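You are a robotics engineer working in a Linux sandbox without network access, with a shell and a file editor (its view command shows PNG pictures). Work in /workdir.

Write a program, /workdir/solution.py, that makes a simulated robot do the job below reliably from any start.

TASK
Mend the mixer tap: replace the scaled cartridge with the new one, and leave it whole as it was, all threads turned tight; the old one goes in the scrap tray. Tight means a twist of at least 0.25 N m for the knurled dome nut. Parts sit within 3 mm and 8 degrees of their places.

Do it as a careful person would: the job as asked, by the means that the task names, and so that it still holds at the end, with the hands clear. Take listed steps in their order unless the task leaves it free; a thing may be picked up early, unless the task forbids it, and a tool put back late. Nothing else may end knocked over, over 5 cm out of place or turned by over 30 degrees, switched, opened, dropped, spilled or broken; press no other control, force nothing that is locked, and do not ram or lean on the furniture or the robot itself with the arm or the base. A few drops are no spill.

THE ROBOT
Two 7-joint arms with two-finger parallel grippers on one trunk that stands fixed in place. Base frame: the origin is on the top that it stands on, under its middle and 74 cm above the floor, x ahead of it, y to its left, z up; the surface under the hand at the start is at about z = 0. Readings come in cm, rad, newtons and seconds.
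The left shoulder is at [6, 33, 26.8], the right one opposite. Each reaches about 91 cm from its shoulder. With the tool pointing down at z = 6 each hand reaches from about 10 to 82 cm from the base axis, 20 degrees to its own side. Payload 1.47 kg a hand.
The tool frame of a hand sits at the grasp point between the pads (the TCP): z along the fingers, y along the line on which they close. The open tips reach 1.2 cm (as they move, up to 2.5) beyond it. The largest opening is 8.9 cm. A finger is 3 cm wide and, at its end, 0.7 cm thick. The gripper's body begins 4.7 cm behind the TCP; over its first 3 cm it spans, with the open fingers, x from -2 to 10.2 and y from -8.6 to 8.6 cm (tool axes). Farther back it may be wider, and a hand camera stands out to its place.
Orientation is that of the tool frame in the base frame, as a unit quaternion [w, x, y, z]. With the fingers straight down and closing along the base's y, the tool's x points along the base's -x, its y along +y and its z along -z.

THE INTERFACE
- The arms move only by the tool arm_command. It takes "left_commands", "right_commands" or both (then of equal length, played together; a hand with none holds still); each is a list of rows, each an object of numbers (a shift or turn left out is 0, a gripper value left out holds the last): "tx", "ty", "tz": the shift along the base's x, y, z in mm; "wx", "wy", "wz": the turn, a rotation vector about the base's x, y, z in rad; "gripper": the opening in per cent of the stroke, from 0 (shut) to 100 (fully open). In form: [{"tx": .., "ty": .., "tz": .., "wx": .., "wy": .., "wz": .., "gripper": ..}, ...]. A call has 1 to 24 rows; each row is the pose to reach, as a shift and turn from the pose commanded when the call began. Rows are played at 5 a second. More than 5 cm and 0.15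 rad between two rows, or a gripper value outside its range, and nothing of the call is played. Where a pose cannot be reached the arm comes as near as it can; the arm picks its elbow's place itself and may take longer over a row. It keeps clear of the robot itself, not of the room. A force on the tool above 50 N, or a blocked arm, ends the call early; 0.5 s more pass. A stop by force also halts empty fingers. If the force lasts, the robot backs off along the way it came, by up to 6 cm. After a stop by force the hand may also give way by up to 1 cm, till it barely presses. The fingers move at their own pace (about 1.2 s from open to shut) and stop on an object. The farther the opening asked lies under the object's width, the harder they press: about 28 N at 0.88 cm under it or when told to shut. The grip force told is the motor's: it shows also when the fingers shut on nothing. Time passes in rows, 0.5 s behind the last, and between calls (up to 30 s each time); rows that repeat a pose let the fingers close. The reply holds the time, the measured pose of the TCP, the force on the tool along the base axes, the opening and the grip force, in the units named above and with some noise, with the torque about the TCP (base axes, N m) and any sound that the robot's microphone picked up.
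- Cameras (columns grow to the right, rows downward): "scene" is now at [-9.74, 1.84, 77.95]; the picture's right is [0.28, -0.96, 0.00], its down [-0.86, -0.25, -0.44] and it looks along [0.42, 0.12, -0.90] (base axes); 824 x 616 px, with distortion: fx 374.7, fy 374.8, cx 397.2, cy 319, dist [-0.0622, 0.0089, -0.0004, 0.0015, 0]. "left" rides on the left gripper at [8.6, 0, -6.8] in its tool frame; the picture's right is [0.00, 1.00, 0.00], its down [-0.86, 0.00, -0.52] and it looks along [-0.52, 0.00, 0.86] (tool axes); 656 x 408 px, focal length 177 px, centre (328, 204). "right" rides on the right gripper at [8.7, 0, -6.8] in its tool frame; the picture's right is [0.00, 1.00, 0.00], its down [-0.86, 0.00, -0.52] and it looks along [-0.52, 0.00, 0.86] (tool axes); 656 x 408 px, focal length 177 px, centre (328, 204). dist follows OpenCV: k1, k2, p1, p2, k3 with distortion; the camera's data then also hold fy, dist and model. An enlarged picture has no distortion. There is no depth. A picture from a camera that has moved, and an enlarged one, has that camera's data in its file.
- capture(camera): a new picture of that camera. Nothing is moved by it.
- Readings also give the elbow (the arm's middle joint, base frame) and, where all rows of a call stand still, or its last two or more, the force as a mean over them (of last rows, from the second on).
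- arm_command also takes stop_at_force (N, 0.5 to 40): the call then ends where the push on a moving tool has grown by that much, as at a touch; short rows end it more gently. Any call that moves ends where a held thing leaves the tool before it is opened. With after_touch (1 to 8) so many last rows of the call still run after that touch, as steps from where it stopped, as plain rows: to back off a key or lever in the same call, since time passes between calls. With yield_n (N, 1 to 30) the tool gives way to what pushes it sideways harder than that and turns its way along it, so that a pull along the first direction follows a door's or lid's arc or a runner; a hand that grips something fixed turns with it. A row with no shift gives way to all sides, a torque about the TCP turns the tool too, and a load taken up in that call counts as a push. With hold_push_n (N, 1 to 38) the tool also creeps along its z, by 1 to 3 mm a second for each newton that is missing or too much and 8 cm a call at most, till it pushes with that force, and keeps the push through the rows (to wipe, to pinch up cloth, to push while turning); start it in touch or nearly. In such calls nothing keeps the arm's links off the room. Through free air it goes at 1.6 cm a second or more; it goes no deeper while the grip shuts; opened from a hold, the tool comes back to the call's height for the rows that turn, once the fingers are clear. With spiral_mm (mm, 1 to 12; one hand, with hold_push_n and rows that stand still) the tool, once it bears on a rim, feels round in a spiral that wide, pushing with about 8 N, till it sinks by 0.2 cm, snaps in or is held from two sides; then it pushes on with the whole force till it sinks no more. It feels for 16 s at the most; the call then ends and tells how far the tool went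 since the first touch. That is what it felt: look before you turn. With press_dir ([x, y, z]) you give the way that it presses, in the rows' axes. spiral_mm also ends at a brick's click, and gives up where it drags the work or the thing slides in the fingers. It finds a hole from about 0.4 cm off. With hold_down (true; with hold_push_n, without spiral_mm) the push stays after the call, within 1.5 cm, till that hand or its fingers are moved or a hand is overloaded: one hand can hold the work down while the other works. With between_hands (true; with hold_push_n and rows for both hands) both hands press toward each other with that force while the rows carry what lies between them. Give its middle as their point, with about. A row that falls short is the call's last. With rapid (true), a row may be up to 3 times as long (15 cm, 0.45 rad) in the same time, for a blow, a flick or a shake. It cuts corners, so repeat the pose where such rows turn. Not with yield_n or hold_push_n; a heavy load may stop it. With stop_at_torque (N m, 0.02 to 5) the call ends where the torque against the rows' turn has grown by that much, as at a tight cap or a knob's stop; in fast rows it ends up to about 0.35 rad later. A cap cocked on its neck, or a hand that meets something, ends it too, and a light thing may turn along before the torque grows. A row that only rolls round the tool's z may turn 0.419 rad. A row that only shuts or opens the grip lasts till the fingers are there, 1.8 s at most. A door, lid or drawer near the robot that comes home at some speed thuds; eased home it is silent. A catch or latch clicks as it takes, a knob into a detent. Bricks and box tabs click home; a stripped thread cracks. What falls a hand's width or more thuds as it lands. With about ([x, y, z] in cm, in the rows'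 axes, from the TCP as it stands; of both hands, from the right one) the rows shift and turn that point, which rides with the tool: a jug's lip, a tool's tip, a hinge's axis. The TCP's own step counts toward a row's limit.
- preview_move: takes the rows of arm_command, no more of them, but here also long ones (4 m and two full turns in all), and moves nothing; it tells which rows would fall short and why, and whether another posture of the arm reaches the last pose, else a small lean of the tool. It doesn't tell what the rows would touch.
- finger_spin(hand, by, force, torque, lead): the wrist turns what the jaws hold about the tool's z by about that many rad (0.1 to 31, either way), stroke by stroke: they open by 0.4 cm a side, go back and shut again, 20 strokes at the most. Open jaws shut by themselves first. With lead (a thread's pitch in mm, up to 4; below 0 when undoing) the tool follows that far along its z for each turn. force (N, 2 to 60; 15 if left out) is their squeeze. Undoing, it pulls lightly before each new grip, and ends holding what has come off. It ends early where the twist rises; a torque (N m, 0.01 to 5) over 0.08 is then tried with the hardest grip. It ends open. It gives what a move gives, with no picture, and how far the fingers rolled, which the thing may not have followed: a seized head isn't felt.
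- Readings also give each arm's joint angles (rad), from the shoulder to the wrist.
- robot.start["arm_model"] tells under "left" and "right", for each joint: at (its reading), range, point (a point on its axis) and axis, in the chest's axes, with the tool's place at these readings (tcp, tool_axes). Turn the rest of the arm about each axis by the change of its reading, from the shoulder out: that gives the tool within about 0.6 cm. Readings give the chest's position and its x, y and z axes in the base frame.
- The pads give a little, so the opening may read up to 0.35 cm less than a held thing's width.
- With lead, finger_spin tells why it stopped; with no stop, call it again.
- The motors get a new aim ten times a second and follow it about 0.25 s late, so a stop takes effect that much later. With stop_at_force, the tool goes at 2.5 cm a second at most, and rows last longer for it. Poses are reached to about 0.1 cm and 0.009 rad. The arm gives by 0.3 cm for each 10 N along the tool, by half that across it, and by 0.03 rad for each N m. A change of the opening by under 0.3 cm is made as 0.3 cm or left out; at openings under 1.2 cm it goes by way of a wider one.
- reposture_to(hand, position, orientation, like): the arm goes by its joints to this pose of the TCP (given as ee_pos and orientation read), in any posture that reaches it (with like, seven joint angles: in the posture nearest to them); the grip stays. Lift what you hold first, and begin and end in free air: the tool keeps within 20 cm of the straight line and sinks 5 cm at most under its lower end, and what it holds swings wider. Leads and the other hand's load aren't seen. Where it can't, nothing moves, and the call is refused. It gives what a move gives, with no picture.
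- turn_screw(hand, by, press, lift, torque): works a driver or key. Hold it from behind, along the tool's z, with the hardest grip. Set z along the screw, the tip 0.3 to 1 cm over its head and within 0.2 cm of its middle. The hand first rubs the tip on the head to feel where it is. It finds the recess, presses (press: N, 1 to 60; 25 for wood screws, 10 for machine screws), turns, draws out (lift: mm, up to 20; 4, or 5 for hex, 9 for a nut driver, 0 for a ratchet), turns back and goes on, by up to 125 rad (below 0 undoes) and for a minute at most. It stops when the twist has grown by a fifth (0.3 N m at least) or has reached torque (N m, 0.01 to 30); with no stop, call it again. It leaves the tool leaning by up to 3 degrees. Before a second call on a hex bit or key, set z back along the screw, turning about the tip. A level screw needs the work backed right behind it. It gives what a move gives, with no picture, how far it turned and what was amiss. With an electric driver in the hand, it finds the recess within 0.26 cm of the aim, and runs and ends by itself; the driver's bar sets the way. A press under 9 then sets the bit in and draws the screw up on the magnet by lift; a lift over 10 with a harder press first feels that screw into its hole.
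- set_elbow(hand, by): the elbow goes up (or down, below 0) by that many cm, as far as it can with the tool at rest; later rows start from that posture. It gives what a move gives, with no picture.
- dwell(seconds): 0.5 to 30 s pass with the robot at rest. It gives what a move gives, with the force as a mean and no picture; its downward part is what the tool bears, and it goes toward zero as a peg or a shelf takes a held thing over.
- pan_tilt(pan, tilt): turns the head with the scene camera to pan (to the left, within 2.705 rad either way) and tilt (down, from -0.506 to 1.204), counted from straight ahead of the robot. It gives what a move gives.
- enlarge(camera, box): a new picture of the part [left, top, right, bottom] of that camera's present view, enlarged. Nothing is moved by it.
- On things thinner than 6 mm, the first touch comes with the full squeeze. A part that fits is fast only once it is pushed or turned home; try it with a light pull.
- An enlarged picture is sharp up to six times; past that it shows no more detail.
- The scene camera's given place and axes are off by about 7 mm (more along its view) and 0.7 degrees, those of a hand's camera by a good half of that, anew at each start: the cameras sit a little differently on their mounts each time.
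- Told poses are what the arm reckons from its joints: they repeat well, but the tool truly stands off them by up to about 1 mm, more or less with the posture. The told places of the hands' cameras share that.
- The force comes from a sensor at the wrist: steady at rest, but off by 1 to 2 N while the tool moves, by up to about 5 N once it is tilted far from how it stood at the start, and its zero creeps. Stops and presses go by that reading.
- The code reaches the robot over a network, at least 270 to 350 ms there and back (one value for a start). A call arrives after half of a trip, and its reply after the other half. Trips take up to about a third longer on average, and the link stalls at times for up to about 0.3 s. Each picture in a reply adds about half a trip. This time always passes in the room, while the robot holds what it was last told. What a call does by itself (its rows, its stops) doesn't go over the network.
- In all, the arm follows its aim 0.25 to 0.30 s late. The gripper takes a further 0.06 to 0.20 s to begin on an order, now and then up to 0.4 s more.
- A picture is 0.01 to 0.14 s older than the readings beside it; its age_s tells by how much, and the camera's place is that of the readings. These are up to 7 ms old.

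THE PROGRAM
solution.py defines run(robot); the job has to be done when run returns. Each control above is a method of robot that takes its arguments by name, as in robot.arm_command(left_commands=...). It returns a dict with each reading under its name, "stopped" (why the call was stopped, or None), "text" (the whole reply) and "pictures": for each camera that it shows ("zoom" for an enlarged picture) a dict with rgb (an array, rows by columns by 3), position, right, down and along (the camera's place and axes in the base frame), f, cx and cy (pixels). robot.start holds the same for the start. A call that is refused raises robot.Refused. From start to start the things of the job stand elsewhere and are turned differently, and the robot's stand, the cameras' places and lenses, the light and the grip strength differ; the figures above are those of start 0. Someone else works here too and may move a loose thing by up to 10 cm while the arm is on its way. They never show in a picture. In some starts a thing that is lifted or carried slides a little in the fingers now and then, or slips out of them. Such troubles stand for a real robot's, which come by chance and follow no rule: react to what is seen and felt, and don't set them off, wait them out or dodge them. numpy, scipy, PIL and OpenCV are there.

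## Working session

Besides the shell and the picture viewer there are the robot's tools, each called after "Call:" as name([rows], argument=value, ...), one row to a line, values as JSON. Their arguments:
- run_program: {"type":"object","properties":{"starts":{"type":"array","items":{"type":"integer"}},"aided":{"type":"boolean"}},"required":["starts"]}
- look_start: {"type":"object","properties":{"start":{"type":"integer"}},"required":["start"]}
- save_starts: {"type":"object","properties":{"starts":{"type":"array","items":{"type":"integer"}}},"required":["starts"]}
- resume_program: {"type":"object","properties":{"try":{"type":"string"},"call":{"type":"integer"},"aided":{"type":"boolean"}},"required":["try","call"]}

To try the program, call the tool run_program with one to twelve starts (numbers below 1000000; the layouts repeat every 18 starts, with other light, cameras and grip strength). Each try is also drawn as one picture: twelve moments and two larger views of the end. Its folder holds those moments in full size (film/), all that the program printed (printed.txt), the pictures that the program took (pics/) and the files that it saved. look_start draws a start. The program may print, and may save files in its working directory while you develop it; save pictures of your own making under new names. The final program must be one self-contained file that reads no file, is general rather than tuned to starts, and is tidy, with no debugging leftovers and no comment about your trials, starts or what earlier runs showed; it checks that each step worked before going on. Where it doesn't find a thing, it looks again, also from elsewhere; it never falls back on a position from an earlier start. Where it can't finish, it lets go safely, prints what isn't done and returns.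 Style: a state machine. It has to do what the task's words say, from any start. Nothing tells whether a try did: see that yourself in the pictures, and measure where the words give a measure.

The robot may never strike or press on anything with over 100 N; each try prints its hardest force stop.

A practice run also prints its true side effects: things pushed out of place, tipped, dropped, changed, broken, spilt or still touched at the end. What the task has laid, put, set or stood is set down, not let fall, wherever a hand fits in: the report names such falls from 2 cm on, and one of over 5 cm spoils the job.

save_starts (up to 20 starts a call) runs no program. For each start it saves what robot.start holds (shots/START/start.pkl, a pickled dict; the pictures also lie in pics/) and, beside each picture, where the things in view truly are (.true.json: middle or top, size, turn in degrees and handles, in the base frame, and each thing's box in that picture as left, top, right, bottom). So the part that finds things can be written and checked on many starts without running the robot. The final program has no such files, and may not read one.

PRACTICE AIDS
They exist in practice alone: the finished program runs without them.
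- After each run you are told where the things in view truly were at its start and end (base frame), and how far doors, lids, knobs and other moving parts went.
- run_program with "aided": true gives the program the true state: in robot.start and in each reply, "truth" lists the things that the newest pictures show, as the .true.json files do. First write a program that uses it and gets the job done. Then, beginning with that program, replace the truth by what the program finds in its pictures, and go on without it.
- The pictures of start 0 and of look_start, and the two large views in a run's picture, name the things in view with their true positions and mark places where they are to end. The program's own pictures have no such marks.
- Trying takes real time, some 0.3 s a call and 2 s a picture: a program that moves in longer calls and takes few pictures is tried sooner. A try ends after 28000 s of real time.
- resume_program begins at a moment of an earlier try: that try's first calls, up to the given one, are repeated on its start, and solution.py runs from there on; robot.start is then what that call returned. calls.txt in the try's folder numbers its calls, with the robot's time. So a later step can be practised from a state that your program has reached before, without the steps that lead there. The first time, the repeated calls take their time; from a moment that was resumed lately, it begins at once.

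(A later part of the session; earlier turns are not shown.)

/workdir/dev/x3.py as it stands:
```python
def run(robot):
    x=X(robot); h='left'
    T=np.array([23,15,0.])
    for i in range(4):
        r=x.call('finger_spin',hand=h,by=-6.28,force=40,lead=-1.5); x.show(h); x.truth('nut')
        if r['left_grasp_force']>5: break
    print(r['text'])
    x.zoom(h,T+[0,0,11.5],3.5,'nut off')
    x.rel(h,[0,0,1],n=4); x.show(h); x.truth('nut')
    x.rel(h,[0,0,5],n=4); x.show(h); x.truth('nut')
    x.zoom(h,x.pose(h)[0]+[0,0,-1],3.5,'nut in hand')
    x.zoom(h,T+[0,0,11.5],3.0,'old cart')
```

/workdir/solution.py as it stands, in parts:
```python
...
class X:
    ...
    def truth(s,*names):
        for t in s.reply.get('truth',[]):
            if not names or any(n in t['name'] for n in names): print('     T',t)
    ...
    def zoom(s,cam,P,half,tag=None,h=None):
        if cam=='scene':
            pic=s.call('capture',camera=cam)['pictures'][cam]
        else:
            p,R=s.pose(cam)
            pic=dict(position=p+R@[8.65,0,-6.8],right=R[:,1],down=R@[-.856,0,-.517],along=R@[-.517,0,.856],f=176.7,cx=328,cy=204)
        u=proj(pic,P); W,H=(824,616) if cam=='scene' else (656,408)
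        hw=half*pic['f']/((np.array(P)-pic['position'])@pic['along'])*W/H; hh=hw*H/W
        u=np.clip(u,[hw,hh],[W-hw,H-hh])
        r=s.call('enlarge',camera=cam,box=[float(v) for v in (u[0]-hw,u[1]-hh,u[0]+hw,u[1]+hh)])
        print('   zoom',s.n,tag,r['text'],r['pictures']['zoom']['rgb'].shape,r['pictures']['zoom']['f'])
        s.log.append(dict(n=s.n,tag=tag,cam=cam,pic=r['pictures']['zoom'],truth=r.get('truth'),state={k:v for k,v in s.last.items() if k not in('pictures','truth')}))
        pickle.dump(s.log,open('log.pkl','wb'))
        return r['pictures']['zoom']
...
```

```bash
cd /workdir
mkdir -p src; cat > src/a_geom.py <<'E'
"""Replace the cartridge of a mixer tap.

Lengths are in cm, angles in rad, forces in N. A pose is a 4 x 4 matrix in the
base frame. The origin of a part lies on its axis, at its foot; the spout of the
tap and the handle of the lever point along their -y.
"""
import itertools

import cv2
import numpy as np
from scipy import ndimage
from scipy.optimize import least_squares
from scipy.spatial import ConvexHull
from scipy.spatial.transform import Rotation


class Setback(Exception):
    """A step did not work out; the job takes stock and tries again."""


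# ---------------------------------------------------------------- poses

def shift(x=0.0, y=0.0, z=0.0):
    pose = np.eye(4)
    pose[:3, 3] = x, y, z
    return pose


def turn(x=0.0, y=0.0, z=0.0):
    pose = np.eye(4)
    pose[:3, :3] = cv2.Rodrigues(np.array([x, y, z], float))[0]
    return pose


def standing(x, y, z=0.0, yaw=0.0):
    return shift(x, y, z) @ turn(z=yaw)


def inverse(pose):
    return np.linalg.inv(pose)


def carry(pose, points):
    return np.asarray(points, float) @ pose[:3, :3].T + pose[:3, 3]


def place_of(pose):
    return pose[:3, 3].copy()


def rotvec_of(pose):
    return Rotation.from_matrix(pose[:3, :3]).as_rotvec()


def yaw_of(pose):
    return np.arctan2(pose[1, 0], pose[0, 0])


def tilt_of(pose):
    return np.arccos(np.clip(pose[2, 2], -1.0, 1.0))


def apart(a, b):
    """Distance and angle between two poses."""
    return np.linalg.norm(a[:3, 3] - b[:3, 3]), np.linalg.norm(rotvec_of(inverse(a) @ b))


def blend(a, b, share):
    pose = turn(*share * rotvec_of(b @ inverse(a))) @ a
    pose[:3, 3] = a[:3, 3] + share * (b[:3, 3] - a[:3, 3])
    return pose


def wrapped(angle, period=2 * np.pi):
    return (angle + period / 2) % period - period / 2


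def unit(vectors):
    return vectors / np.maximum(np.linalg.norm(vectors, axis=-1, keepdims=True), 1e-9)


DOWN = turn(x=np.pi)


# ---------------------------------------------------------------- shapes

class Solid:
    """The convex hull of some points."""

    def __init__(self, points):
        self.corners = np.array(points, float)
        bounds = np.c_[np.r_[np.eye(3), -np.eye(3)], np.r_[-self.corners.max(0), self.corners.min(0)]]
        planes = np.unique(np.round(np.r_[ConvexHull(self.corners).equations, bounds], 5), axis=0)
        self.normals, self.offsets = planes[:, :3], planes[:, 3]

    def distance(self, points):
        """A lower bound of the distance from the surface; below 0 inside."""
        return (points @ self.normals.T + self.offsets).max(-1)

    def entry(self, eye, points, skin=0.0):
        """The share of the way from the eye to each point at which the solid begins, else inf."""
        outside = self.normals @ eye + self.offsets + skin
        rate = (points - eye) @ self.normals.T
        share = -outside / np.where(np.abs(rate) < 1e-9, 1e-9, rate)
        enters = np.where(rate <= -1e-9, share, 0.0).max(1)
        leaves = np.where(rate > -1e-9, share, np.inf).min(1)
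        return np.where(enters < leaves, enters, np.inf)


def circle(radius, z=0.0, count=32):
    angles = np.arange(count) * 2 * np.pi / count
    return np.c_[radius * np.cos(angles), radius * np.sin(angles), np.full(count, z)]


def lathe(*profile):
    return Solid(np.vstack([circle(radius, z) for radius, z in profile]))


def block(xs, ys, zs):
    return Solid(list(itertools.product(xs, ys, zs)))


def beam(*sections):
    """A bar along y; each section is (y, half width, bottom, top)."""
    return Solid([(x, y, z) for y, half, bottom, top in sections for x in (-half, half) for z in (bottom, top)])
E
cat > src/b_arm.py <<'E'


# ---------------------------------------------------------------- arms

STROKE = 8.9
ROLL_LIMIT = 2.75
ROWS_PER_CALL = 20


def tip_reach(opening):
    """How far the finger tips stand beyond the TCP: they swing forward as they shut."""
    return np.sqrt(5.47 ** 2 - (3.5 - (STROKE - opening) / 2) ** 2) - 3.0


def finger_balls(opening):
    """The two fingers with their links as balls (x, y, z, radius) in the tool frame."""
    one = [(x * half, out, -back, radius)
           for half, out, back, radius in ((0.6, 0.35, 0.4, 0.4), (0.8, 0.4, 1.1, 0.45), (1.0, 0.4, 1.8, 0.45),
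                                           (1.0, 0.6, 2.6, 0.65), (0.8, 0.9, 3.5, 0.9), (0.7, 1.2, 4.7, 1.1),
                                           (0.5, 2.6, 6.1, 1.5))
           for x in (-1, 0, 1)]
    one = np.array(one) + [0, opening / 2, tip_reach(opening), 0]
    return np.r_[one, one * [1, -1, 1, 1]]


PALM_BALLS = np.array([
    (0, -3.2, -7, 2.5), (0, 0, -7, 2.5), (0, 3.2, -7, 2.5), (0, -2.4, -11, 3.9), (0, 2.4, -11, 3.9),
    (0, -5.8, -14.5, 1.9), (0, 5.8, -14.5, 1.9), (0, 0, -15, 4.5), (0, 0, -20, 4.6), (0, 0, -25, 5.6),
    (8.7, 0, -6.9, 2.3), (6.7, 0, -9, 1.4), (4.8, 0, -11, 1.4), (-4.4, 0, -10.5, 3.0)])


def moved_balls(pose, balls):
    return np.c_[carry(pose, balls[:, :3]), balls[:, 3]]


class Link:
    """Passes calls to the robot and keeps the newest readings."""

    def __init__(self, robot):
        self.robot = robot
        self.now = robot.start

    def call(self, name, **arguments):
        try:
            reply = getattr(self.robot, name)(**arguments)
        except self.robot.Refused as refusal:
            raise Setback(f"{name} was refused: {refusal}") from refusal
        if "left_ee_pos" in reply:
            self.now = reply
        return reply


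class Arm:
    """One arm: its readings, its kinematics and its moves."""

    def __init__(self, link, side):
        self.link, self.side = link, side
        model = link.now["arm_model"][side]
        chest = np.array(link.now["chest position"])
        self.rest = np.array(model["at"])
        self.limits = np.array(model["range"])
        self.axes = unit(np.array(model["axis"]))
        self.pivots = np.array(model["point"]) + chest
        self.rest_tool = self.pose
        self.shoulder = self.pivots[0]
        self.sense = np.sign(self.axes[0, 2])
        self.aim = self.pose

    def reading(self, name):
        return np.array(self.link.now[f"{self.side}_{name}"], float)

    @property
    def pose(self):
        pose = shift(*self.reading("ee_pos"))
        pose[:3, :3] = Rotation.from_quat(np.roll(self.reading("orientation"), -1)).as_matrix()
        return pose

    @property
    def opening(self):
        return float(self.reading("grip_width"))

    @property
    def force(self):
        return self.reading("ft_force")

    def polar(self, point):
        """Distance and bearing of a point from the arm's foot."""
        x, y = np.asarray(point)[:2] - self.shoulder[:2]
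        return np.hypot(x, y), np.arctan2(y, x)

    def roll(self, tool):
        """The wrist's roll from its middle, where the camera faces away from the arm's foot."""
        return wrapped(yaw_of(tool) - self.polar(tool[:3, 3] - 25 * tool[:3, 2])[1])

    def forward(self, joints):
        """The tool's pose and each joint's axis and pivot at these joint angles."""
        chain, axes, pivots = np.eye(4), [], []
        for axis, pivot, angle in zip(self.axes, self.pivots, joints - self.rest):
            axes.append(chain[:3, :3] @ axis)
            pivots.append(carry(chain, pivot))
            chain = chain @ shift(*pivot) @ turn(*axis * angle) @ shift(*-pivot)
        return chain @ self.rest_tool, np.array(axes), np.array(pivots)

    def posture(self, tool):
        """The joint angles with the elbow on top that reach a pose, or None."""
        upper, fore, bend, kink = 29.77, 35.12, 0.177, 0.223
        wrist = tool[:3, 3] - 24.7 * tool[:3, 2]
        reach, bearing = self.polar(wrist)
        out, up = reach - 7.6, wrist[2] - self.shoulder[2]
        span = np.clip(np.hypot(out, up), 12.0, 64.0)
        lift = np.arctan2(out, up) - bend - np.arccos((upper ** 2 + span ** 2 - fore ** 2) / (2 * upper * span))
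        elbow = np.pi + bend + kink - np.arccos((upper ** 2 + fore ** 2 - span ** 2) / (2 * upper * fore))
        joints = np.array([self.sense * bearing, lift, 0, elbow, 0, np.pi - lift - elbow, -self.sense * self.roll(tool)])
        free = [0, 1, 3, 4, 5, 6]
        for _ in range(20):
            pose, axes, pivots = self.forward(joints)
            miss = np.r_[tool[:3, 3] - pose[:3, 3], 20 * rotvec_of(tool @ inverse(pose))]
            if np.linalg.norm(miss) < 0.03:
                inside = (joints > self.limits[:, 0] + 0.05) & (joints < self.limits[:, 1] - 0.05)
                return joints if inside.all() and abs(joints[6]) < ROLL_LIMIT and joints[3] > 0.7 else None
            rates = np.c_[np.cross(axes, pose[:3, 3] - pivots), 20 * axes][free]
            step = np.linalg.solve(rates @ rates.T + 0.3 * np.eye(6), rates @ miss)
            joints[free] += step / max(1.0, np.abs(step).max() / 0.4)
        return None

    def link_balls(self, joints):
        """The forearm and the upper arm as balls."""
        pivots = self.forward(joints)[2]
        return np.r_[np.c_[np.linspace(pivots[4], pivots[3], 6), np.linspace(5.5, 7.0, 6)],
                     np.c_[np.linspace(pivots[2], pivots[1], 5), np.full(5, 7.5)]]

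    def rows(self, poses, opening=None):
        rows = []
        for pose in poses:
            step = np.r_[10 * (pose[:3, 3] - self.aim[:3, 3]), rotvec_of(pose @ inverse(self.aim))]
            rows.append(dict(zip(("tx", "ty", "tz", "wx", "wy", "wz"), step.tolist())))
            if opening is not None:
                rows[-1]["gripper"] = float(np.clip(100 * opening / STROKE, 0, 100))
        return {f"{self.side}_commands": rows}

    def can_follow(self, poses):
        """Asks the robot whether it can go through these poses without meeting itself."""
        chosen = np.unique(np.linspace(0, len(poses) - 1, 24).round().astype(int))
        reply = self.link.call("preview_move", **self.rows([poses[i] for i in chosen]))
        return "fall short" not in reply["text"]

    def play(self, poses, opening=None, **options):
        """Plays poses as rows; tells why the arm stopped early, or None."""
        for first in range(0, len(poses), ROWS_PER_CALL):
            batch = poses[first:first + ROWS_PER_CALL]
            reply = self.link.call("arm_command", **self.rows(batch, opening), **options)
            if reply["stopped"] or "hold_push_n" in options:
                self.aim = self.pose
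                return reply["stopped"]
            self.aim = batch[-1]
        return None

    def line(self, goal, step=3.0, opening=None, **options):
        """Moves the tool straight to a pose; tells why it stopped early, or None."""
        distance, angle = apart(self.aim, goal)
        count = int(max(1, np.ceil(distance / step), np.ceil(angle / 0.13)))
        return self.play([blend(self.aim, goal, (i + 1) / count) for i in range(count)], opening, **options)

    def grip(self, opening):
        self.play([self.aim], opening)

    def settle(self, tool):
        """Takes the usual posture at a pose close by."""
        joints = self.posture(tool)
        if joints is None or np.abs(joints - self.reading("joint angles")).max() < 0.08:
            return
        quaternion = np.roll(Rotation.from_matrix(tool[:3, :3]).as_quat(), 1)
        self.link.call("reposture_to", hand=self.side, position=tool[:3, 3].tolist(),
                       orientation=quaternion.tolist(), like=joints.tolist())
        self.aim = tool if apart(self.pose, tool)[0] < 0.3 else self.pose
E
cat > dev/t1.py <<'E'
exec(open('src/a_geom.py').read()); exec(open('src/b_arm.py').read())
import pickle,json,glob,time
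np.set_printoptions(precision=2,suppress=True,linewidth=150)
class R: pass
leaf=Solid([(x,y,z) for x in (-21,21) for y,z in ((-9.65,0),(5.4,26.5),(9.65,0))])
for s in range(18):
    r=R(); r.start=pickle.load(open(f'shots/{s}/start.pkl','rb')); L=Link(r)
    th={}
    for f in glob.glob(f'shots/{s}/pics/*.true.json'):
        for t in json.load(open(f))['things']: th[t['name']]=t
    lf=standing(*th['leaflet']['centre'][:2],0,np.radians(th['leaflet']['yaw'])); c=th['knurled dome nut']['centre']
    balls=np.r_[finger_balls(6.7),PALM_BALLS]
    cl=[ (lambda b:(leaf.distance(b[:,:3])-b[:,3]).min())(moved_balls(inverse(lf)@standing(c[0],c[1],12.1,a)@DOWN,balls)) for a in np.arange(0,6.28,.1)]
    out=[]
    for side in ('left','right'):
        a=Arm(L,side); t=time.time(); q=a.posture(standing(c[0],c[1],12.1,a.polar(c)[1])@DOWN); out.append(q); t=time.time()-t
    print(s,round(min(cl),1),*out,round(t,4))
E
python3 dev/t1.py
```

```text
0 12.1 None [ 1.37  0.52  0.    1.65 -0.    0.97  0.  ] 0.0006
1 12.9 [ 0.36 -0.43  0.    2.79  0.    0.78  0.  ] [1.11 0.62 0.   1.49 0.   1.03 0.  ] 0.0006
2 20.3 [ 0.99 -0.84  0.    3.03 -0.    0.95  0.  ] [ 1.32  0.22  0.    2.1  -0.    0.82 -0.  ] 0.0005
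3 12.4 [ 0.81 -0.67  0.    2.94  0.    0.87 -0.  ] [ 1.23  0.26  0.    2.04  0.    0.84 -0.  ] 0.0003
4 8.6 [ 0.36 -0.43  0.    2.79  0.    0.78  0.  ] [ 1.11  0.62  0.    1.49 -0.    1.03 -0.  ] 0.0005
5 14.2 [1.23 0.26 0.   2.04 0.   0.84 0.  ] [ 0.81 -0.66  0.    2.94  0.    0.87 -0.  ] 0.0003
6 17.1 [ 1.25  0.05  0.    2.32 -0.    0.78  0.  ] [ 1.06 -0.5   0.    2.84  0.    0.8   0.  ] 0.0005
7 12.5 [ 0.36 -0.43  0.    2.79 -0.    0.78  0.  ] [ 1.11  0.62  0.    1.49 -0.    1.03 -0.  ] 0.0005
8 15.1 [ 0.36 -0.43  0.    2.79  0.    0.78  0.  ] [ 1.11  0.62  0.    1.49 -0.    1.03  0.  ] 0.0005
9 19.6 [ 1.1   0.62  0.    1.49  0.    1.03 -0.  ] [ 0.36 -0.43  0.    2.79  0.    0.78 -0.  ] 0.0005
10 19.6 [ 1.09 -0.6   0.    2.91  0.    0.84  0.  ] [ 1.3   0.08  0.    2.28 -0.    0.78 -0.  ] 0.0005
11 14.6 [ 1.1   0.62  0.    1.49 -0.    1.03 -0.  ] [ 0.36 -0.42  0.    2.79  0.    0.78  0.  ] 0.0005
12 14.2 [ 1.15 -0.02  0.    2.4  -0.    0.76  0.  ] [ 1.03 -0.31  0.    2.7   0.    0.76 -0.  ] 0.0002
13 8.9 [ 1.25  0.05  0.    2.32 -0.    0.78 -0.  ] [ 1.06 -0.5   0.    2.84 -0.    0.8   0.  ] 0.0005
14 8.4 [ 1.16  0.32  0.    1.96  0.    0.87 -0.  ] [ 0.7  -0.54  0.    2.87  0.    0.81  0.  ] 0.0005
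15 12.2 [ 0.46 -0.74  0.    2.98 -0.    0.9  -0.  ] [ 1.21  0.52  0.    1.65 -0.    0.97  0.  ] 0.0005
16 14.1 [ 0.69 -0.54  0.    2.87  0.    0.82  0.  ] [ 1.16  0.32  0.    1.95 -0.    0.87  0.  ] 0.0005
17 18.7 [ 1.09 -0.6   0.    2.91 -0.    0.84  0.  ] [ 1.3   0.07  0.    2.29 -0.    0.78  0.  ] 0.0005
```

```bash
cd /workdir; cat > src/c_parts.py <<'E'


# ---------------------------------------------------------------- the things of the job

CARTRIDGE = [lathe((1.75, 0), (1.75, 3.2)), lathe((1.1, 3.2), (1.1, 4.3)), block((-0.5, 0.5), (-0.5, 0.5), (4.3, 6.5)),
             block((-2.0, 2.0), (-0.25, 0.25), (2.6, 3.2))]
SOLIDS = {
    "tap": [block((-7, 7), (-6, 6), (0, 1.0)), lathe((2.5, 1.0), (2.5, 9.6)), lathe((2.0, 9.6), (2.0, 10.7)),
            beam((-2, 1.6, 4.0, 8.0), (-13, 1.6, 5.0, 8.0))],
    "lever": [lathe((1.9, 0), (1.9, 2.2), (1.7, 2.6)), beam((-1.2, 1.0, 2.0, 2.65), (-8.8, 0.9, 2.9, 3.4))],
    "nut": [lathe((2.6, 0), (2.6, 1.7), (2.3, 2.2), (1.2, 2.6))],
    "old": CARTRIDGE,
    "new": CARTRIDGE,
    "tray": [block((-6.5, 6.5), (-5.5, 5.5), (0, 3.0))],
    "leaflet": [Solid([(x, y, z) for x in (-21, 21) for y, z in ((-9.65, 0), (5.4, 26.5), (9.65, 0))])],
}
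PARTS = ("lever", "nut", "old", "new")
NAMES = {"lever": "lever", "nut": "dome nut", "old": "scaled cartridge", "new": "new cartridge",
         "tap": "tap", "tray": "scrap tray", "leaflet": "leaflet"}
SEAT_HEIGHT = {"lever": 12.4, "nut": 9.6, "old": 7.7, "new": 7.7}
GRIP_WIDTH = {"lever": 3.8, "nut": 5.2, "old": 1.0, "new": 1.0}
GRIP_DEPTH = {"lever": 0.35, "nut": 0.35, "old": 4.5, "new": 4.5}
GRIP_YAWS = {"lever": np.radians([90, -90, 65, 115, -65, -115]), "nut": np.radians(np.arange(0, 360, 30)),
             "old": np.radians([90, -90, 0, 180]), "new": np.radians([90, -90, 0, 180])}
SYMMETRY = {"lever": [0.0], "nut": np.radians(np.arange(0, 360, 30)), "old": [0.0, np.pi], "new": [0.0, np.pi]}
TRAY_FLOOR = 0.4
CAMERA_MAST = [block((-10, 8), (-2.5, 2.5), (7, 11)), lathe((5.5, 0), (5.5, 8)),
               Solid(np.r_[circle(2.5, 10) - [3, 0, 0], circle(3.0, 70) - [10, 0, 0]])]


def outline_balls(name):
    """Points that span a thing, as balls without a radius in its own frame."""
    points = np.vstack([solid.corners[::4 if len(solid.corners) > 16 else 1] for solid in SOLIDS[name]])
    if name == "lever":
        points = np.r_[points, [(x, y, 2.4) for x in (-1, 1) for y in (-3, -5, -7)]]
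    return np.c_[points, np.zeros(len(points))]
E
cat > src/e_plan.py <<'E'


# ---------------------------------------------------------------- room and planning

HOVER = 4.5
SPARE_OPENING = 1.8


class Room:
    """What is known of the table and of the things on it."""

    def __init__(self, arms):
        self.arms = arms
        self.poses = {}
        self.mat = Mat()

    def obstacles(self, skip=()):
        return [(inverse(pose), solid) for name, pose in self.poses.items() if name not in skip for solid in SOLIDS[name]]

    def gap(self, balls, skip=()):
        """The least distance of some balls from the things, and from the wall behind the table."""
        points, radii = balls[:, :3], balls[:, 3]
        gaps = [(solid.distance(carry(into, points)) - radii).min() for into, solid in self.obstacles(skip)]
        return min(gaps + [(self.mat.room_ahead(points) - radii).min()])

    def robot_gap(self, arm, balls):
        """The least distance of some balls of one arm from the rest of the robot."""
        points, radii = balls[:, :3], balls[:, 3]
        gaps = [(solid.distance(points) - radii).min() for solid in CAMERA_MAST]
        others = [np.c_[np.linspace(each.shoulder * [1, 1, 0], each.shoulder, 6), np.linspace(6.3, 7.5, 6)]
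                  for each in self.arms]
        for each in self.arms:
            if each is not arm:
                others += [each.link_balls(each.reading("joint angles")), moved_balls(each.pose, PALM_BALLS)]
        others = np.vstack(others)
        between = np.linalg.norm(points[:, None] - others[:, :3], axis=2) - radii[:, None] - others[:, 3]
        return min(gaps + [between.min()])

    def hidden(self, eye, points, skip=()):
        """Which points the things, the mast or the arms' feet hide from an eye."""
        blocked = np.zeros(len(points), bool)
        foot = lathe((6.5, 0), (6.5, 33))
        robot = [(np.eye(4), solid) for solid in CAMERA_MAST]
        robot += [(shift(*-arm.shoulder[:2]), foot) for arm in self.arms]
        for into, solid in self.obstacles(skip) + robot:
            blocked |= solid.entry(carry(into, eye), carry(into, points), skin=0.05) < 1
        return blocked

    def strain(self, arm, tool, opening, skip=(), least=0.5):
        """How awkward a pose of the hand is, from 0 up; None where it is out of reach or touches something."""
        fingers = moved_balls(tool, np.r_[finger_balls(opening), finger_balls(max(opening - SPARE_OPENING, 0))])
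        palm = moved_balls(tool, PALM_BALLS)
        if (fingers[:, 2] - fingers[:, 3]).min() < 0.1 or (palm[:, 2] - palm[:, 3]).min() < 0.5:
            return None
        gap = min(self.gap(fingers, skip), self.gap(palm) - 0.5)
        own = self.robot_gap(arm, np.r_[fingers, palm])
        if gap < least or own < 0.5:
            return None
        joints = arm.posture(tool)
        if joints is None or self.gap(arm.link_balls(joints)) < 1.5:
            return None
        return (max(0, 2.5 - gap) + 0.5 * max(0, 5 - own) + 3 * max(0, abs(joints[6]) - 2.0) + 0.15 * abs(joints[6])
                + 8 * max(0, joints[3] - 2.9) + 4 * max(0, 1.35 - joints[3]))

    def path(self, arm, goal, opening, load=None):
        """Poses from the arm's aim to a goal: up, round the arm's foot and down, as low as is clear."""
        start = arm.aim
        balls = np.r_[finger_balls(opening), PALM_BALLS, np.zeros((0, 4)) if load is None else load]
        needed = min([2.0] + [self.gap(moved_balls(end, balls)) - 0.05 for end in (start, goal)])
        wrist = -arm.sense * arm.reading("joint angles")[6]
        ends = []
        for tool, near in ((start, wrist), (goal, 0.0)):
            reach, bearing = arm.polar(tool[:3, 3])
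            roll = near + wrapped(yaw_of(tool) - bearing - near)
            ends.append((np.array([reach, bearing, roll]), turn(z=-yaw_of(tool)) @ shift(*-tool[:3, 3]) @ tool))
        (first, first_lean), (last, last_lean) = ends
        length = np.hypot(last[0] - first[0], (last[1] - first[1]) * max(first[0], last[0]))
        angle = abs(last[1:].sum() - first[1:].sum()) + apart(first_lean, last_lean)[1]
        count = int(max(1, np.ceil(length / 3.0), np.ceil(angle / 0.13)))
        for height in np.arange(max(start[2, 3], goal[2, 3]), 47.0, 2.0):
            poses = []
            for share in np.linspace(0, 1, count + 1):
                reach, bearing, roll = first + share * (last - first)
                x, y = arm.shoulder[:2] + reach * np.array([np.cos(bearing), np.sin(bearing)])
                poses.append(standing(x, y, height, bearing + roll) @ blend(first_lean, last_lean, share))
            poses = straight(start, poses[0]) + poses[1:] + straight(poses[-1], goal)
            swept = np.vstack([moved_balls(pose, balls) for pose in poses])
            if self.gap(swept) >= needed and self.robot_gap(arm, swept) > 0:
                return poses
        return None

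    def free_spots(self, name, centre, yaws):
        """Upright poses on bare mat near a centre, with room for a hand round them, the nearest first."""
        outline = outline_balls(name)
        spots = []
        for dx, dy in itertools.product(np.arange(-36, 37, 2.0), repeat=2):
            x, y = centre[0] + dx, centre[1] + dy
            if self.mat.margin(x, y) < 6.0:
                continue
            for yaw in yaws:
                pose = standing(x, y, 0, yaw)
                balls = moved_balls(pose, np.r_[outline, [(0, 0, 2.0, 3.0)]])
                gap = self.gap(balls, skip=[name])
                if gap > 2.5 and self.mat.margin(*balls[:, :2].T).min() > 3.0:
                    spots.append((0.1 * np.hypot(dx, dy) + 0.6 * max(0, 6 - gap), pose))
        return sorted(spots, key=lambda spot: spot[0])


def straight(start, goal, step=3.0):
    count = int(np.ceil(apart(start, goal)[0] / step - 0.01))
    return [blend(start, goal, (i + 1) / count) for i in range(count)]


def upright_grip(name, yaw, lean=0.0):
    """The tool's pose in the frame of a part that is gripped from above, leaning about the closing line."""
    pad = 1.0
    above_tips = tip_reach(GRIP_WIDTH[name]) - pad
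    return standing(0, 0, GRIP_DEPTH[name] + pad + 0.8 * abs(np.sin(lean)), yaw) @ DOWN @ turn(y=lean) @ shift(z=-above_tips)
E
cat > src/d_vision.py <<'E'


# ---------------------------------------------------------------- pictures

class View:
    """A picture with its camera, corrected by what is known of the camera's mount."""

    def __init__(self, picture, correction=np.eye(4)):
        self.rgb = picture["rgb"]
        self.told = shift(*picture["position"])
        axes = np.c_[picture["right"], picture["down"], picture["along"]]
        self.told[:3, :3] = Rotation.from_matrix(axes).as_matrix()
        self.focal = np.array([picture["f"], picture.get("fy", picture["f"])], float)
        self.centre = np.array([picture["cx"], picture["cy"]]) - 0.5
        self.dist = np.array(picture.get("dist", np.zeros(5)), float)
        self.size = np.array(self.rgb.shape[1::-1])
        self.correct(correction)

    def correct(self, correction):
        self.camera = self.told @ correction
        self.eye = place_of(self.camera)

    def project(self, points):
        local = (np.asarray(points, float) - self.eye) @ self.camera[:3, :3]
        flat = np.clip(local[..., :2] / np.maximum(local[..., 2:], 1e-3), -2.5, 2.5)
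        square = (flat ** 2).sum(-1, keepdims=True)
        return self.centre + self.focal * flat * (1 + self.dist[0] * square + self.dist[1] * square ** 2)

    def shows(self, pixels, border=0):
        return ((pixels >= border) & (pixels <= self.size - 1 - border)).all(-1)

    def on_level(self, pixels, z):
        """Where the rays through some pixels meet a level plane."""
        seen = (np.asarray(pixels, float) - self.centre) / self.focal
        flat = seen
        for _ in range(5):
            square = (flat ** 2).sum(-1, keepdims=True)
            flat = seen / (1 + self.dist[0] * square + self.dist[1] * square ** 2)
        rays = np.concatenate([flat, np.ones_like(flat[..., :1])], -1) @ self.camera[:3, :3].T
        return self.eye + rays * (z - self.eye[2]) / np.minimum(rays[..., 2:], -1e-3)

    def sample(self, image, pixels):
        """Values of an image of this view's size at some pixels."""
        flat = np.asarray(pixels, np.float32).reshape(-1, 2)
        padded = np.r_[flat, np.zeros((-len(flat) % 512, 2), np.float32)].reshape(-1, 512, 2)
        values = cv2.remap(image, padded[..., 0], padded[..., 1], cv2.INTER_LINEAR, borderMode=cv2.BORDER_REPLICATE)
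        return values.reshape((-1,) + image.shape[2:])[:len(flat)].reshape(np.shape(pixels)[:-1] + image.shape[2:])


def green_of(rgb):
    f = cv2.GaussianBlur(rgb, (0, 0), 1.0).astype(np.float32) + 4
    return (f[..., 1] > 1.13 * f[..., 0]) & (f[..., 1] > 1.04 * f[..., 2])


class Mat:
    """A map of where the table's green mat has been seen."""

    CELL, LOW, HIGH = 0.5, np.array([-20.0, -95.0]), np.array([100.0, 95.0])

    def __init__(self):
        xs, ys = (np.arange(low, high, self.CELL) for low, high in zip(self.LOW, self.HIGH))
        self.points = np.stack(np.meshgrid(xs, ys, [0.0], indexing="ij"), -1)[:, :, 0]
        self.seen = np.zeros(self.points.shape[:2], bool)
        bearings = np.radians(np.arange(-45, 46, 15))
        self.ahead = np.c_[np.cos(bearings), np.sin(bearings), 0 * bearings]

    def add(self, views):
        for view in views:
            pixels = view.project(self.points)
            green = (view.sample(green_of(view.rgb).astype(np.float32), pixels) > 0.9) & view.shows(pixels, 3)
            self.seen |= ndimage.binary_opening(green, iterations=4)
        labels, count = ndimage.label(self.seen)
        table = labels == 1 + np.argmax(np.bincount(labels.ravel(), minlength=2)[1:])
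        self.limits = (self.points[table] @ self.ahead.T).max(0)
        hull = cv2.convexHull(np.argwhere(table)[:, ::-1].astype(np.int32))
        inside = cv2.fillConvexPoly(np.zeros(table.shape, np.uint8), hull, 1)
        self.depth = ndimage.distance_transform_edt(np.pad(inside, 1))[1:-1, 1:-1] * self.CELL

    def room_ahead(self, points):
        return (self.limits - points @ self.ahead.T).min(1)

    def margin(self, x, y):
        """How far points lie inside the mat's edge."""
        i, j = (np.clip(np.round((v - low) / self.CELL), 0, size - 1).astype(int)
                for v, low, size in zip((x, y), self.LOW, self.depth.shape))
        return self.depth[i, j]
E
cat > dev/job0.py <<'E'


# ---- first aided job (development only)
import pickle
TN={'lever':'tap lever','nut':'knurled dome nut','old':'scaled cartridge','new':'new cartridge','tray':'scrap tray','leaflet':'leaflet'}
np.set_printoptions(precision=2,suppress=True,linewidth=170)
class Job:
    def __init__(s,robot):
        s.link=Link(robot); s.arms=[Arm(s.link,'right'),Arm(s.link,'left')]; s.room=Room(s.arms); s.log=[]; s.truth={}; s.held=None; s.grip=None
        s.room.mat.add([View(p) for p in robot.start['pictures'].values()])
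        s.mount={a.side:inverse(a.pose)@View(robot.start['pictures'][a.side]).told for a in s.arms}
        s.take(robot.start); s.arm=s.arms[0]
    def take(s,r):
        s.raw={t['name']:t for t in r.get('truth',[])}
        for k,n in TN.items():
            if n in s.raw:
                t=s.raw[n]; P=standing(*t['centre'][:2],t['foot_top_z'][0],np.radians(t['yaw']))
                if k=='lever': P=P@shift(y=3.45)
                s.truth[k]=P
    def shot(s,tag,cam,point=None,radius=0):
        if point is None: r=s.link.call('capture',camera=cam); pic=r['pictures'][cam]
        else:
            a=[a for a in s.arms if a.side==cam][0]; l=carry(inverse(a.pose@s.mount[cam]),point)
            hh=max(34,radius*176.7/l[2]); hw=hh*656/408; u=np.clip([328+176.7*l[0]/l[2],204+176.7*l[1]/l[2]],[hw,hh],[656-hw,408-hh])
            r=s.link.call('enlarge',camera=cam,box=[float(v) for v in (u[0]-hw,u[1]-hh,u[0]+hw,u[1]+hh)]); pic=r['pictures']['zoom']
        s.take(r); s.log.append(dict(tag=tag,cam=cam,pic=pic,truth=s.raw,held=s.held,grip=s.grip,now={k:v for k,v in s.link.now.items() if k not in('pictures','truth','arm_model','text')}))
        return pic
    def say(s,tag):
        a=s.arm; n=s.link.now; ex=[x for x in n['text'].split('\n') if not x.startswith(('t:','left','right','chest','head'))]
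        print(f"{n['t']} {tag} p={place_of(a.pose)} yaw={np.degrees(yaw_of(a.pose)):.0f} w={a.opening} F={a.force} {[e[:90] for e in ex]}")
    def go(s,arm,options,opening,then=lambda t:[]):
        load=None if s.held is None or arm is not s.arm else moved_balls(inverse(s.grip),outline_balls(s.held))
        for o in sorted(options,key=lambda o:o[0])[:12]:
            path=s.room.path(arm,o[1],max(opening or 0,arm.opening),load)
            if path is None: print('   no path'); continue
            if not arm.can_follow(path+then(o)): print('   preview no',o[0]); continue
            st=arm.play(path,opening)
            if st: s.say('STOPPED'); raise Setback(st)
            arm.settle(o[1])
            if apart(arm.pose,o[1])[0]>0.3: s.say('SHORT'); raise Setback('short')
            return o
        raise Setback('no way')
    def opts(s,arm,tools,opening,skip=()):
        return [(c+extra,t) for extra,t in tools for c in [s.room.strain(arm,t,opening,skip)] if c is not None]
    def seat(s,n): return s.room.poses['tap']@shift(z=SEAT_HEIGHT[n])
    def pick(s,n,mount=True,leans=(0,)):
        arm=s.arm; w=GRIP_WIDTH[n]+SPARE_OPENING
        for attempt in range(4):
            P=s.room.poses[n]; O=[]
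            for i,yaw in enumerate(GRIP_YAWS[n]):
              for lean in leans:
                G=upright_grip(n,yaw,lean); c=s.room.strain(arm,P@G,w,skip=PARTS+('tap',) if P[2,3]>5 else [n])
                if c is None: continue
                if mount:
                    cs=[c for y in SYMMETRY[n] for c in [s.room.strain(arm,s.seat(n)@turn(z=y)@G,w,skip=PARTS+('tap',))] if c is not None]
                    if not cs: continue
                    c+=min(cs)
                O.append((c+(0.2*i if n!='nut' else 0)+3*abs(lean),P@G@shift(z=-HOVER),G))
            if not O: return False
            _,H,G=s.go(arm,O,w,lambda o:[P@o[2]])
            s.shot('hover '+n,arm.side,carry(P,[0,0,1.5 if n in('lever','nut') else 3.2]),3.8)
            if apart(P,s.truth[n])[0]>0.3:
                print('MOVED',n,place_of(P),s.raw.get(TN[n])); s.room.poses[n]=s.truth[n]; continue
            st=arm.line(P@G,step=1.0,stop_at_force=6); 
            if st: s.say('bump'); raise Setback('bump')
            arm.grip(0); s.say('gripped '+n); s.held,s.grip=n,G; del s.room.poses[n]
            s.inhand('gripped'); return True
    def inhand(s,tag):
        n=s.held; P=s.arm.pose@inverse(s.grip)
        s.shot(tag+' '+n,s.arm.side,carry(P,[0,0,1.5 if n in('lever','nut') else 3.2]),3.8)
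        t=s.raw.get(TN[n]); d=place_of(inverse(s.arm.pose)@s.truth[n])-place_of(inverse(s.grip))
        print('    inhand',tag,n,'d(tool)',d,'tilt',t and t['tilt'],'dyaw',round(np.degrees(wrapped(yaw_of(s.truth[n])-yaw_of(P)))),'w',s.arm.opening, 'SLID' if np.abs(d).max()>.2 or (t and t['tilt']>1) else '', t if np.abs(d).max()>.2 else '')
        if s.arm.opening<GRIP_WIDTH[n]-.5:
            s.say('LOST'); s.shot('lost',s.arm.side); s.shot('lost','scene'); print(s.raw.get(TN[n])); raise Setback('lost')
    def lift(s,h,slow=0):
        a=s.arm; z0=a.aim
        ps=straight(z0,shift(z=slow)@z0,0.3)+straight(shift(z=slow)@z0,shift(z=h)@z0,1.5)
        a.play(ps); s.say('lifted'); s.inhand('lifted')
    def put(s,spots,skip=()):
        a=s.arm; n=s.held; O=[]; w=GRIP_WIDTH[n]+SPARE_OPENING
        for c0,P in spots:
            c=s.room.strain(a,P@s.grip,w,skip=skip)
            if c is not None: O.append((c+c0,shift(z=3.5)@P@s.grip,P))
            if len(O)>40: break
        _,H,P=s.go(a,O,None,lambda o:[o[2]@s.grip]); s.inhand('carried')
        a.line(shift(z=1.0)@P@s.grip); a.line(shift(z=-1)@P@s.grip,step=0.3,stop_at_force=4); s.say('down')
        a.grip(w); s.held=None; a.line(a.aim@shift(z=-HOVER)); s.shot('put '+n,a.side,carry(P,[0,0,2]),4.5); s.room.poses[n]=s.truth[n]; print('    put',n,place_of(P),s.raw.get(TN[n]))
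    def park(s):
        n=s.held; y0=yaw_of(s.room.poses['tap'])
        s.put(s.room.free_spots(n,place_of(s.room.poses['tap']),{'lever':y0+np.array([0,np.pi/2,-np.pi/2]),'nut':[yaw_of(s.grip)*-1+s.arm.polar(place_of(s.room.poses['tap']))[1]]}.get(n,y0+np.arange(4)*np.pi/2)))
    def over(s,h):
        a=s.arm; n=s.held
        O=[(c,shift(z=h)@t,t) for y in SYMMETRY[n] for t in [s.seat(n)@turn(z=y)@s.grip] for c in [s.room.strain(a,t,2.8,skip=PARTS+('tap',))] if c is not None]
        t=s.go(a,O,None)[2]; s.inhand('over'); return t
    def release(s,n,w):
        a=s.arm; a.grip(w); s.held=None; a.line(shift(z=HOVER+1)@a.aim); s.shot('mounted '+n,a.side,carry(s.seat(n),[0,0,2.5]),3.8); s.room.poses[n]=s.truth[n]; print('    mounted',s.raw.get(TN[n]))
    def run(s):
        R=s.room
        for a in s.arms[::-1]:
            b=-0.15*np.sign(a.shoulder[1]); t=standing(a.shoulder[0]+27*np.cos(b),a.shoulder[1]+27*np.sin(b),37,b)@DOWN
            p=R.path(a,t,8.9)
            if p is None: print('no survey path',a.side); continue
            a.play(p); a.settle(t)
        R.mat.add([View(s.shot('survey',c)) for c in ('scene','left','right')])
        for k in TN:
            if k in s.truth: R.poses[k]=s.truth[k]
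        print('found',list(R.poses),R.mat.limits)
        R.poses['tap']=tap=standing(*R.poses['nut'][:2,3],0,yaw_of(R.poses['lever'])); R.poses['old']=s.seat('old')
        arm,idle=s.arms
        work=np.array([place_of(R.poses[k]) for k in ('tap','new','tray')])
        s.go(idle,[(c-0.1*min(45,np.linalg.norm(work[:,:2]-t[:2,3],axis=1).min()),t) for b in np.radians(np.arange(-30,121,15)) for r in (27,40) for t in [standing(6+r*np.cos(b),33+r*np.sin(b),38,b)@DOWN] for c in [R.strain(idle,t,8.9,least=5)] if c is not None],None)
        for roll in (-1.9,0,1.9):
            b=arm.polar(place_of(tap))[1]
            O=s.opts(arm,[(abs(d),standing(*tap[:2,3],23,b+roll+d)@DOWN) for d in (0,.3,-.3,.6,-.6)],8.9)
            s.go(arm,O,8.9); s.shot('tap plate',arm.side,carry(tap,[0,0,4]),10); s.shot('tap dots',arm.side,carry(tap,[0,-1,15]),3.5)
        s.pick('lever',False); s.lift(4,2.1); s.park()
        s.pick('nut',False)
        for i in range(4):
            r=s.link.call('finger_spin',hand=arm.side,by=-31,force=40,lead=-1.5); arm.aim=arm.pose; s.say('spin')
            if 'come off' in r['text']: break
        s.inhand('undone'); s.lift(5.5,0.9); s.park()
        s.pick('old',False); s.lift(5,1.8)
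        for k in range(2):
            tr=R.poses['tray']
            s.shot('tray',arm.side); 
            if apart(tr,s.truth['tray'])[0]>.3: print('MOVED tray'); tr=R.poses['tray']=s.truth['tray']
        spots=[(0.3*np.hypot(x,y),standing(*carry(tr,[x,y,TRAY_FLOOR]),yaw)) for x in (0,-2,2,-3.4,3.4) for y in (0,-2.4,2.4) for yaw in np.arange(6)*np.pi/3]
        s.put(sorted(spots,key=lambda o:o[0]),skip=['tray']); print('    tray now',s.raw.get('scrap tray'))
        if not s.pick('new'):
            print('RELOCATE'); s.pick('new',False,leans=(-.25,.25,-.45,.45,-.6,.6)); s.lift(3); s.park(); s.pick('new')
        s.lift(3); t=s.over(4.2)
        arm.line(shift(z=-.3)@t,step=0.3,stop_at_force=4); s.say(f'touch dz={arm.pose[2,3]-t[2,3]:.2f}')
        for f in (15,28):
            arm.play([arm.aim]*8,hold_push_n=f); s.say(f'push dz={arm.pose[2,3]-t[2,3]:.2f}')
        s.inhand('seated'); s.release('new',2.8)
        s.pick('nut'); s.lift(3); t=s.over(5.6)
        arm.line(shift(z=-.3)@t,step=0.4,stop_at_force=4); s.say(f'touch dz={arm.pose[2,3]-t[2,3]:.2f}')
        for i in range(3):
            r=s.link.call('finger_spin',hand=arm.side,by=31,force=40,lead=1.5,torque=0.45); arm.aim=arm.pose; s.say(f'spin dz={arm.pose[2,3]-t[2,3]:.2f}')
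            if r['stopped']: break
        s.release('nut',7)
        s.pick('lever'); s.lift(3); t=s.over(2.8)
        arm.line(shift(z=-.3)@t,step=0.3,stop_at_force=4); s.say(f'touch dz={arm.pose[2,3]-t[2,3]:.2f}')
        for f in (15,32):
            arm.play([arm.aim]*8,hold_push_n=f); s.say(f'push dz={arm.pose[2,3]-t[2,3]:.2f}')
        s.inhand('seated'); s.release('lever',5.6)
def run(robot):
    j=Job(robot)
    try: j.run()
    except Setback as e: print('SETBACK',e)
    finally: pickle.dump(j.log,open('log.pkl','wb'))
    print('\n'*3+'.'*2400)
E
cat src/a_geom.py src/b_arm.py src/c_parts.py src/d_vision.py src/e_plan.py dev/job0.py > solution.py; python3 -c "import solution"; df -h . | tail -1
```

```text
/dev/vda        252G  1.6G   80G   2% /
```

Call:
run_program(starts=[3], aided=true)

```text
start 3: the program ran to its end; ended at 277 s after 67 calls; force stops 0; side effects: mx nut is still touched; picture: runs/010_start3/film.png
truly, at the start (base frame, cm): new cartridge middle [15.7, 23.6, 3.3], turned -70.0 degrees; knurled dome nut middle [23.0, 15.0, 10.9], turned 0.0 degrees; tap lever middle [23.0, 11.5, 14.1], turned 0.0 degrees; scrap top [29.2, -13.9, 0.4], turned -87.0 degrees; leaflet middle [53.1, 4.7, 13.3], turned -69.0 degrees; scrap tray middle [29.2, -13.9, 1.5], turned -87.0 degrees
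truly, at the end (base frame, cm): new cartridge middle [15.7, 23.6, 3.3], turned -70.0 degrees; knurled dome nut middle [23.0, 15.0, 17.6], turned 176.0 degrees; tap lever middle [25.7, 31.1, 1.7], turned -90.0 degrees; scaled cartridge middle [23.0, 15.0, 11.0], turned 0.0 degrees; scrap top [29.2, -13.9, 0.4], turned -87.0 degrees; leaflet middle [53.1, 4.7, 13.3], turned -69.0 degrees; scrap tray middle [29.2, -13.9, 1.5], turned -87.0 degrees
path
   preview no 3.7223343006371685
   preview no 3.743756939723773
   no path
SETBACK no way



........................................................................................................................................................................................................................................................................................................................................................................................................................................................................................................................................................................................................................................................................................................................................................................................................................................................................................................................................................................................................................................................................................................................................................................................................................................................................................................................................................................................................................................................................................................................................................................................................................................................................................................................................................................................................................................................................................................................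........................................................................................................................................................................................................................................................................................................................................................................................................................................................................................................................................................................
```

```bash
cd /workdir; cut -c1-220 runs/010_start3/printed.txt | grep -v '^\.\.\.'; sed -i "/print('\\\\n'\*3/d" dev/job0.py; tail -4 dev/job0.py
```

```text
found ['lever', 'nut', 'new', 'tray', 'leaflet'] [ 85.91  87.1   82.36  72.    89.16 101.24 106.42]
58.7 gripped lever p=[22.99 14.97 15.12] yaw=90 w=3.8 F=[0.3 0.4 0.2] []
    inhand gripped lever d(tool) [-0.02 -0.   -0.02] tilt 0 dyaw 0 w 3.8  
61.8 lifted p=[22.98 14.95 19.15] yaw=90 w=3.8 F=[-0.1  0.4 -1.3] ['heard: pop']
    inhand lifted lever d(tool) [0.1  0.01 0.01] tilt 0 dyaw 0 w 3.8  
    inhand carried lever d(tool) [ 0.06  0.02 -0.04] tilt 0 dyaw 0 w 3.8  
73.6 down p=[29.05 31.08  2.68] yaw=0 w=3.8 F=[0.2 0.3 0.2] ['stopped in row 6 (right hand): the force on the tool changed by as much as was asked; the ']
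    put lever [29. 31.  0.] {'name': 'tap lever', 'centre': [25.7, 31.1, 1.7], 'size': [3.8, 10.7, 3.4], 'yaw': -90.0, 'tilt': 0, 'foot_top_z': [0.0, 3.4]}
87.5 gripped nut p=[22.98 15.   12.13] yaw=60 w=5.28 F=[0.4 0.1 0.6] []
    inhand gripped nut d(tool) [ 0.01  0.02 -0.04] tilt 0 dyaw 0 w 5.28  
155.4 spin p=[22.96 14.97 12.66] yaw=-100 w=6.64 F=[0.2 0.3 0.1] ['fingers rolled: -16.057', 'strokes: 6']
227.3 spin p=[22.97 14.98 12.94] yaw=102 w=6.64 F=[0.4 0.4 0.3] ['fingers rolled: -10.856', 'strokes: 6']
269.2 spin p=[23.   14.96 13.67] yaw=-98 w=5.24 F=[ 0.2  0.2 -1.2] ['fingers rolled: -5.952', 'strokes: 6', 'stopped: it has come off its thread and is still held']
    inhand undone nut d(tool) [-0.04  0.04  0.4 ] tilt 1 dyaw -26 w 5.24 SLID {'name': 'knurled dome nut', 'centre': [23.0, 15.0, 12.1], 'size': [5.2, 5.2, 2.6], 'yaw': 176.0, 'tilt': 1, 'foot_top_z': [10.7, 13.5]}
271.8 lifted p=[22.93 14.91 19.13] yaw=-98 w=5.24 F=[ 0.4  0.2 -1.3] []
    inhand lifted nut d(tool) [-0.1  -0.02  0.37] tilt 1 dyaw -26 w 5.24 SLID {'name': 'knurled dome nut', 'centre': [23.0, 15.0, 17.6], 'size': [5.2, 5.2, 2.6], 'yaw': 176.0, 'tilt': 1, 'foot_top_z': [16.2, 18.9]}
   preview no 2.498771741469876
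   preview no 3.257746373375402
   preview no 3.332784690922119
   preview no 3.3480926008628424
   preview no 3.520852199959787
   preview no 3.5381896742712002
   no path
   preview no 3.547708853740616
   no path
   preview no 3.7223343006371685
   preview no 3.743756939723773
   no path
SETBACK no way



    j=Job(robot)
    try: j.run()
    except Setback as e: print('SETBACK',e)
    finally: pickle.dump(j.log,open('log.pkl','wb'))
```

```bash
cd /workdir
python3 - <<'E'
s=open('src/b_arm.py').read()
s=s.replace("""        rows = []
        for pose in poses:
            step = np.r_[10 * (pose[:3, 3] - self.aim[:3, 3]), rotvec_of(pose @ inverse(self.aim))]
""","""        rows, turned = [], np.zeros(3)
        for pose in poses:
            short = rotvec_of(pose @ inverse(self.aim))
            turned = min((short + laps * 2 * np.pi * unit(short) for laps in (0, -1, 1)),
                         key=lambda way: np.linalg.norm(way - turned))
            step = np.r_[10 * (pose[:3, 3] - self.aim[:3, 3]), turned]
""")
s=s.replace("""        return "fall short" not in reply["text"]""","""        self.verdict = reply["text"]
        return "fall short" not in reply["text"]""")
open('src/b_arm.py','w').write(s)
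s=open('dev/job0.py').read()
s=s.replace("print('   preview no',o[0])","print('   preview no',round(o[0],2),place_of(o[1]),round(np.degrees(yaw_of(o[1]))),arm.verdict[25:150])")
s=s.replace("""    def run(s):
        R=s.room
""","""    def run(s):
        R=s.room
""")
s=s.replace("""        for i in range(4):
            r=s.link.call('finger_spin',hand=arm.side,by=-31,force=40,lead=-1.5); arm.aim=arm.pose; s.say('spin')
            if 'come off' in r['text']: break
        s.inhand('undone')""","""        s.undo()
        s.inhand('undone')""")
s=s.replace("""    def run(s):""","""    def undo(s):
        arm=s.arm; c=place_of(arm.aim); b=arm.polar(c)[1]; z=c[2]; tot=0
        def tool(roll,z): return standing(c[0],c[1],z,b+roll)@DOWN
        def roll_to(r0,r1,z,**k):
            n=int(np.ceil(abs(r1-r0)/.41)); ps=[tool(r,z) for r in np.linspace(r0,r1,n+1)[1:]]
            return arm.play(ps,**k)
        r=arm.roll(arm.aim)
        for i in range(8):
            roll_to(r,2.5,z); tot+=2.5-r; s.say(f'stroke {tot:.1f} M={arm.reading("moment")} q={arm.reading("joint angles")}'); 
            s.take(s.link.now); print('      ',s.raw.get(TN['nut']))
            z=c[2]+tot/2/np.pi*.15
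            if tot>20:
                arm.line(tool(2.5,z+.3)); s.say('pull')
                if arm.force[2]>-4: break
                arm.line(tool(2.5,z))
            arm.grip(6.4); z+=.05; arm.line(tool(2.5,z)); roll_to(2.5,-2.5,z); r=-2.5; arm.grip(0)
    def run(s):""")
open('dev/job0.py','w').write(s)
E
cat src/a_geom.py src/b_arm.py src/c_parts.py src/d_vision.py src/e_plan.py dev/job0.py > solution.py; python3 -c "import solution"
```

```text
(no output)
```

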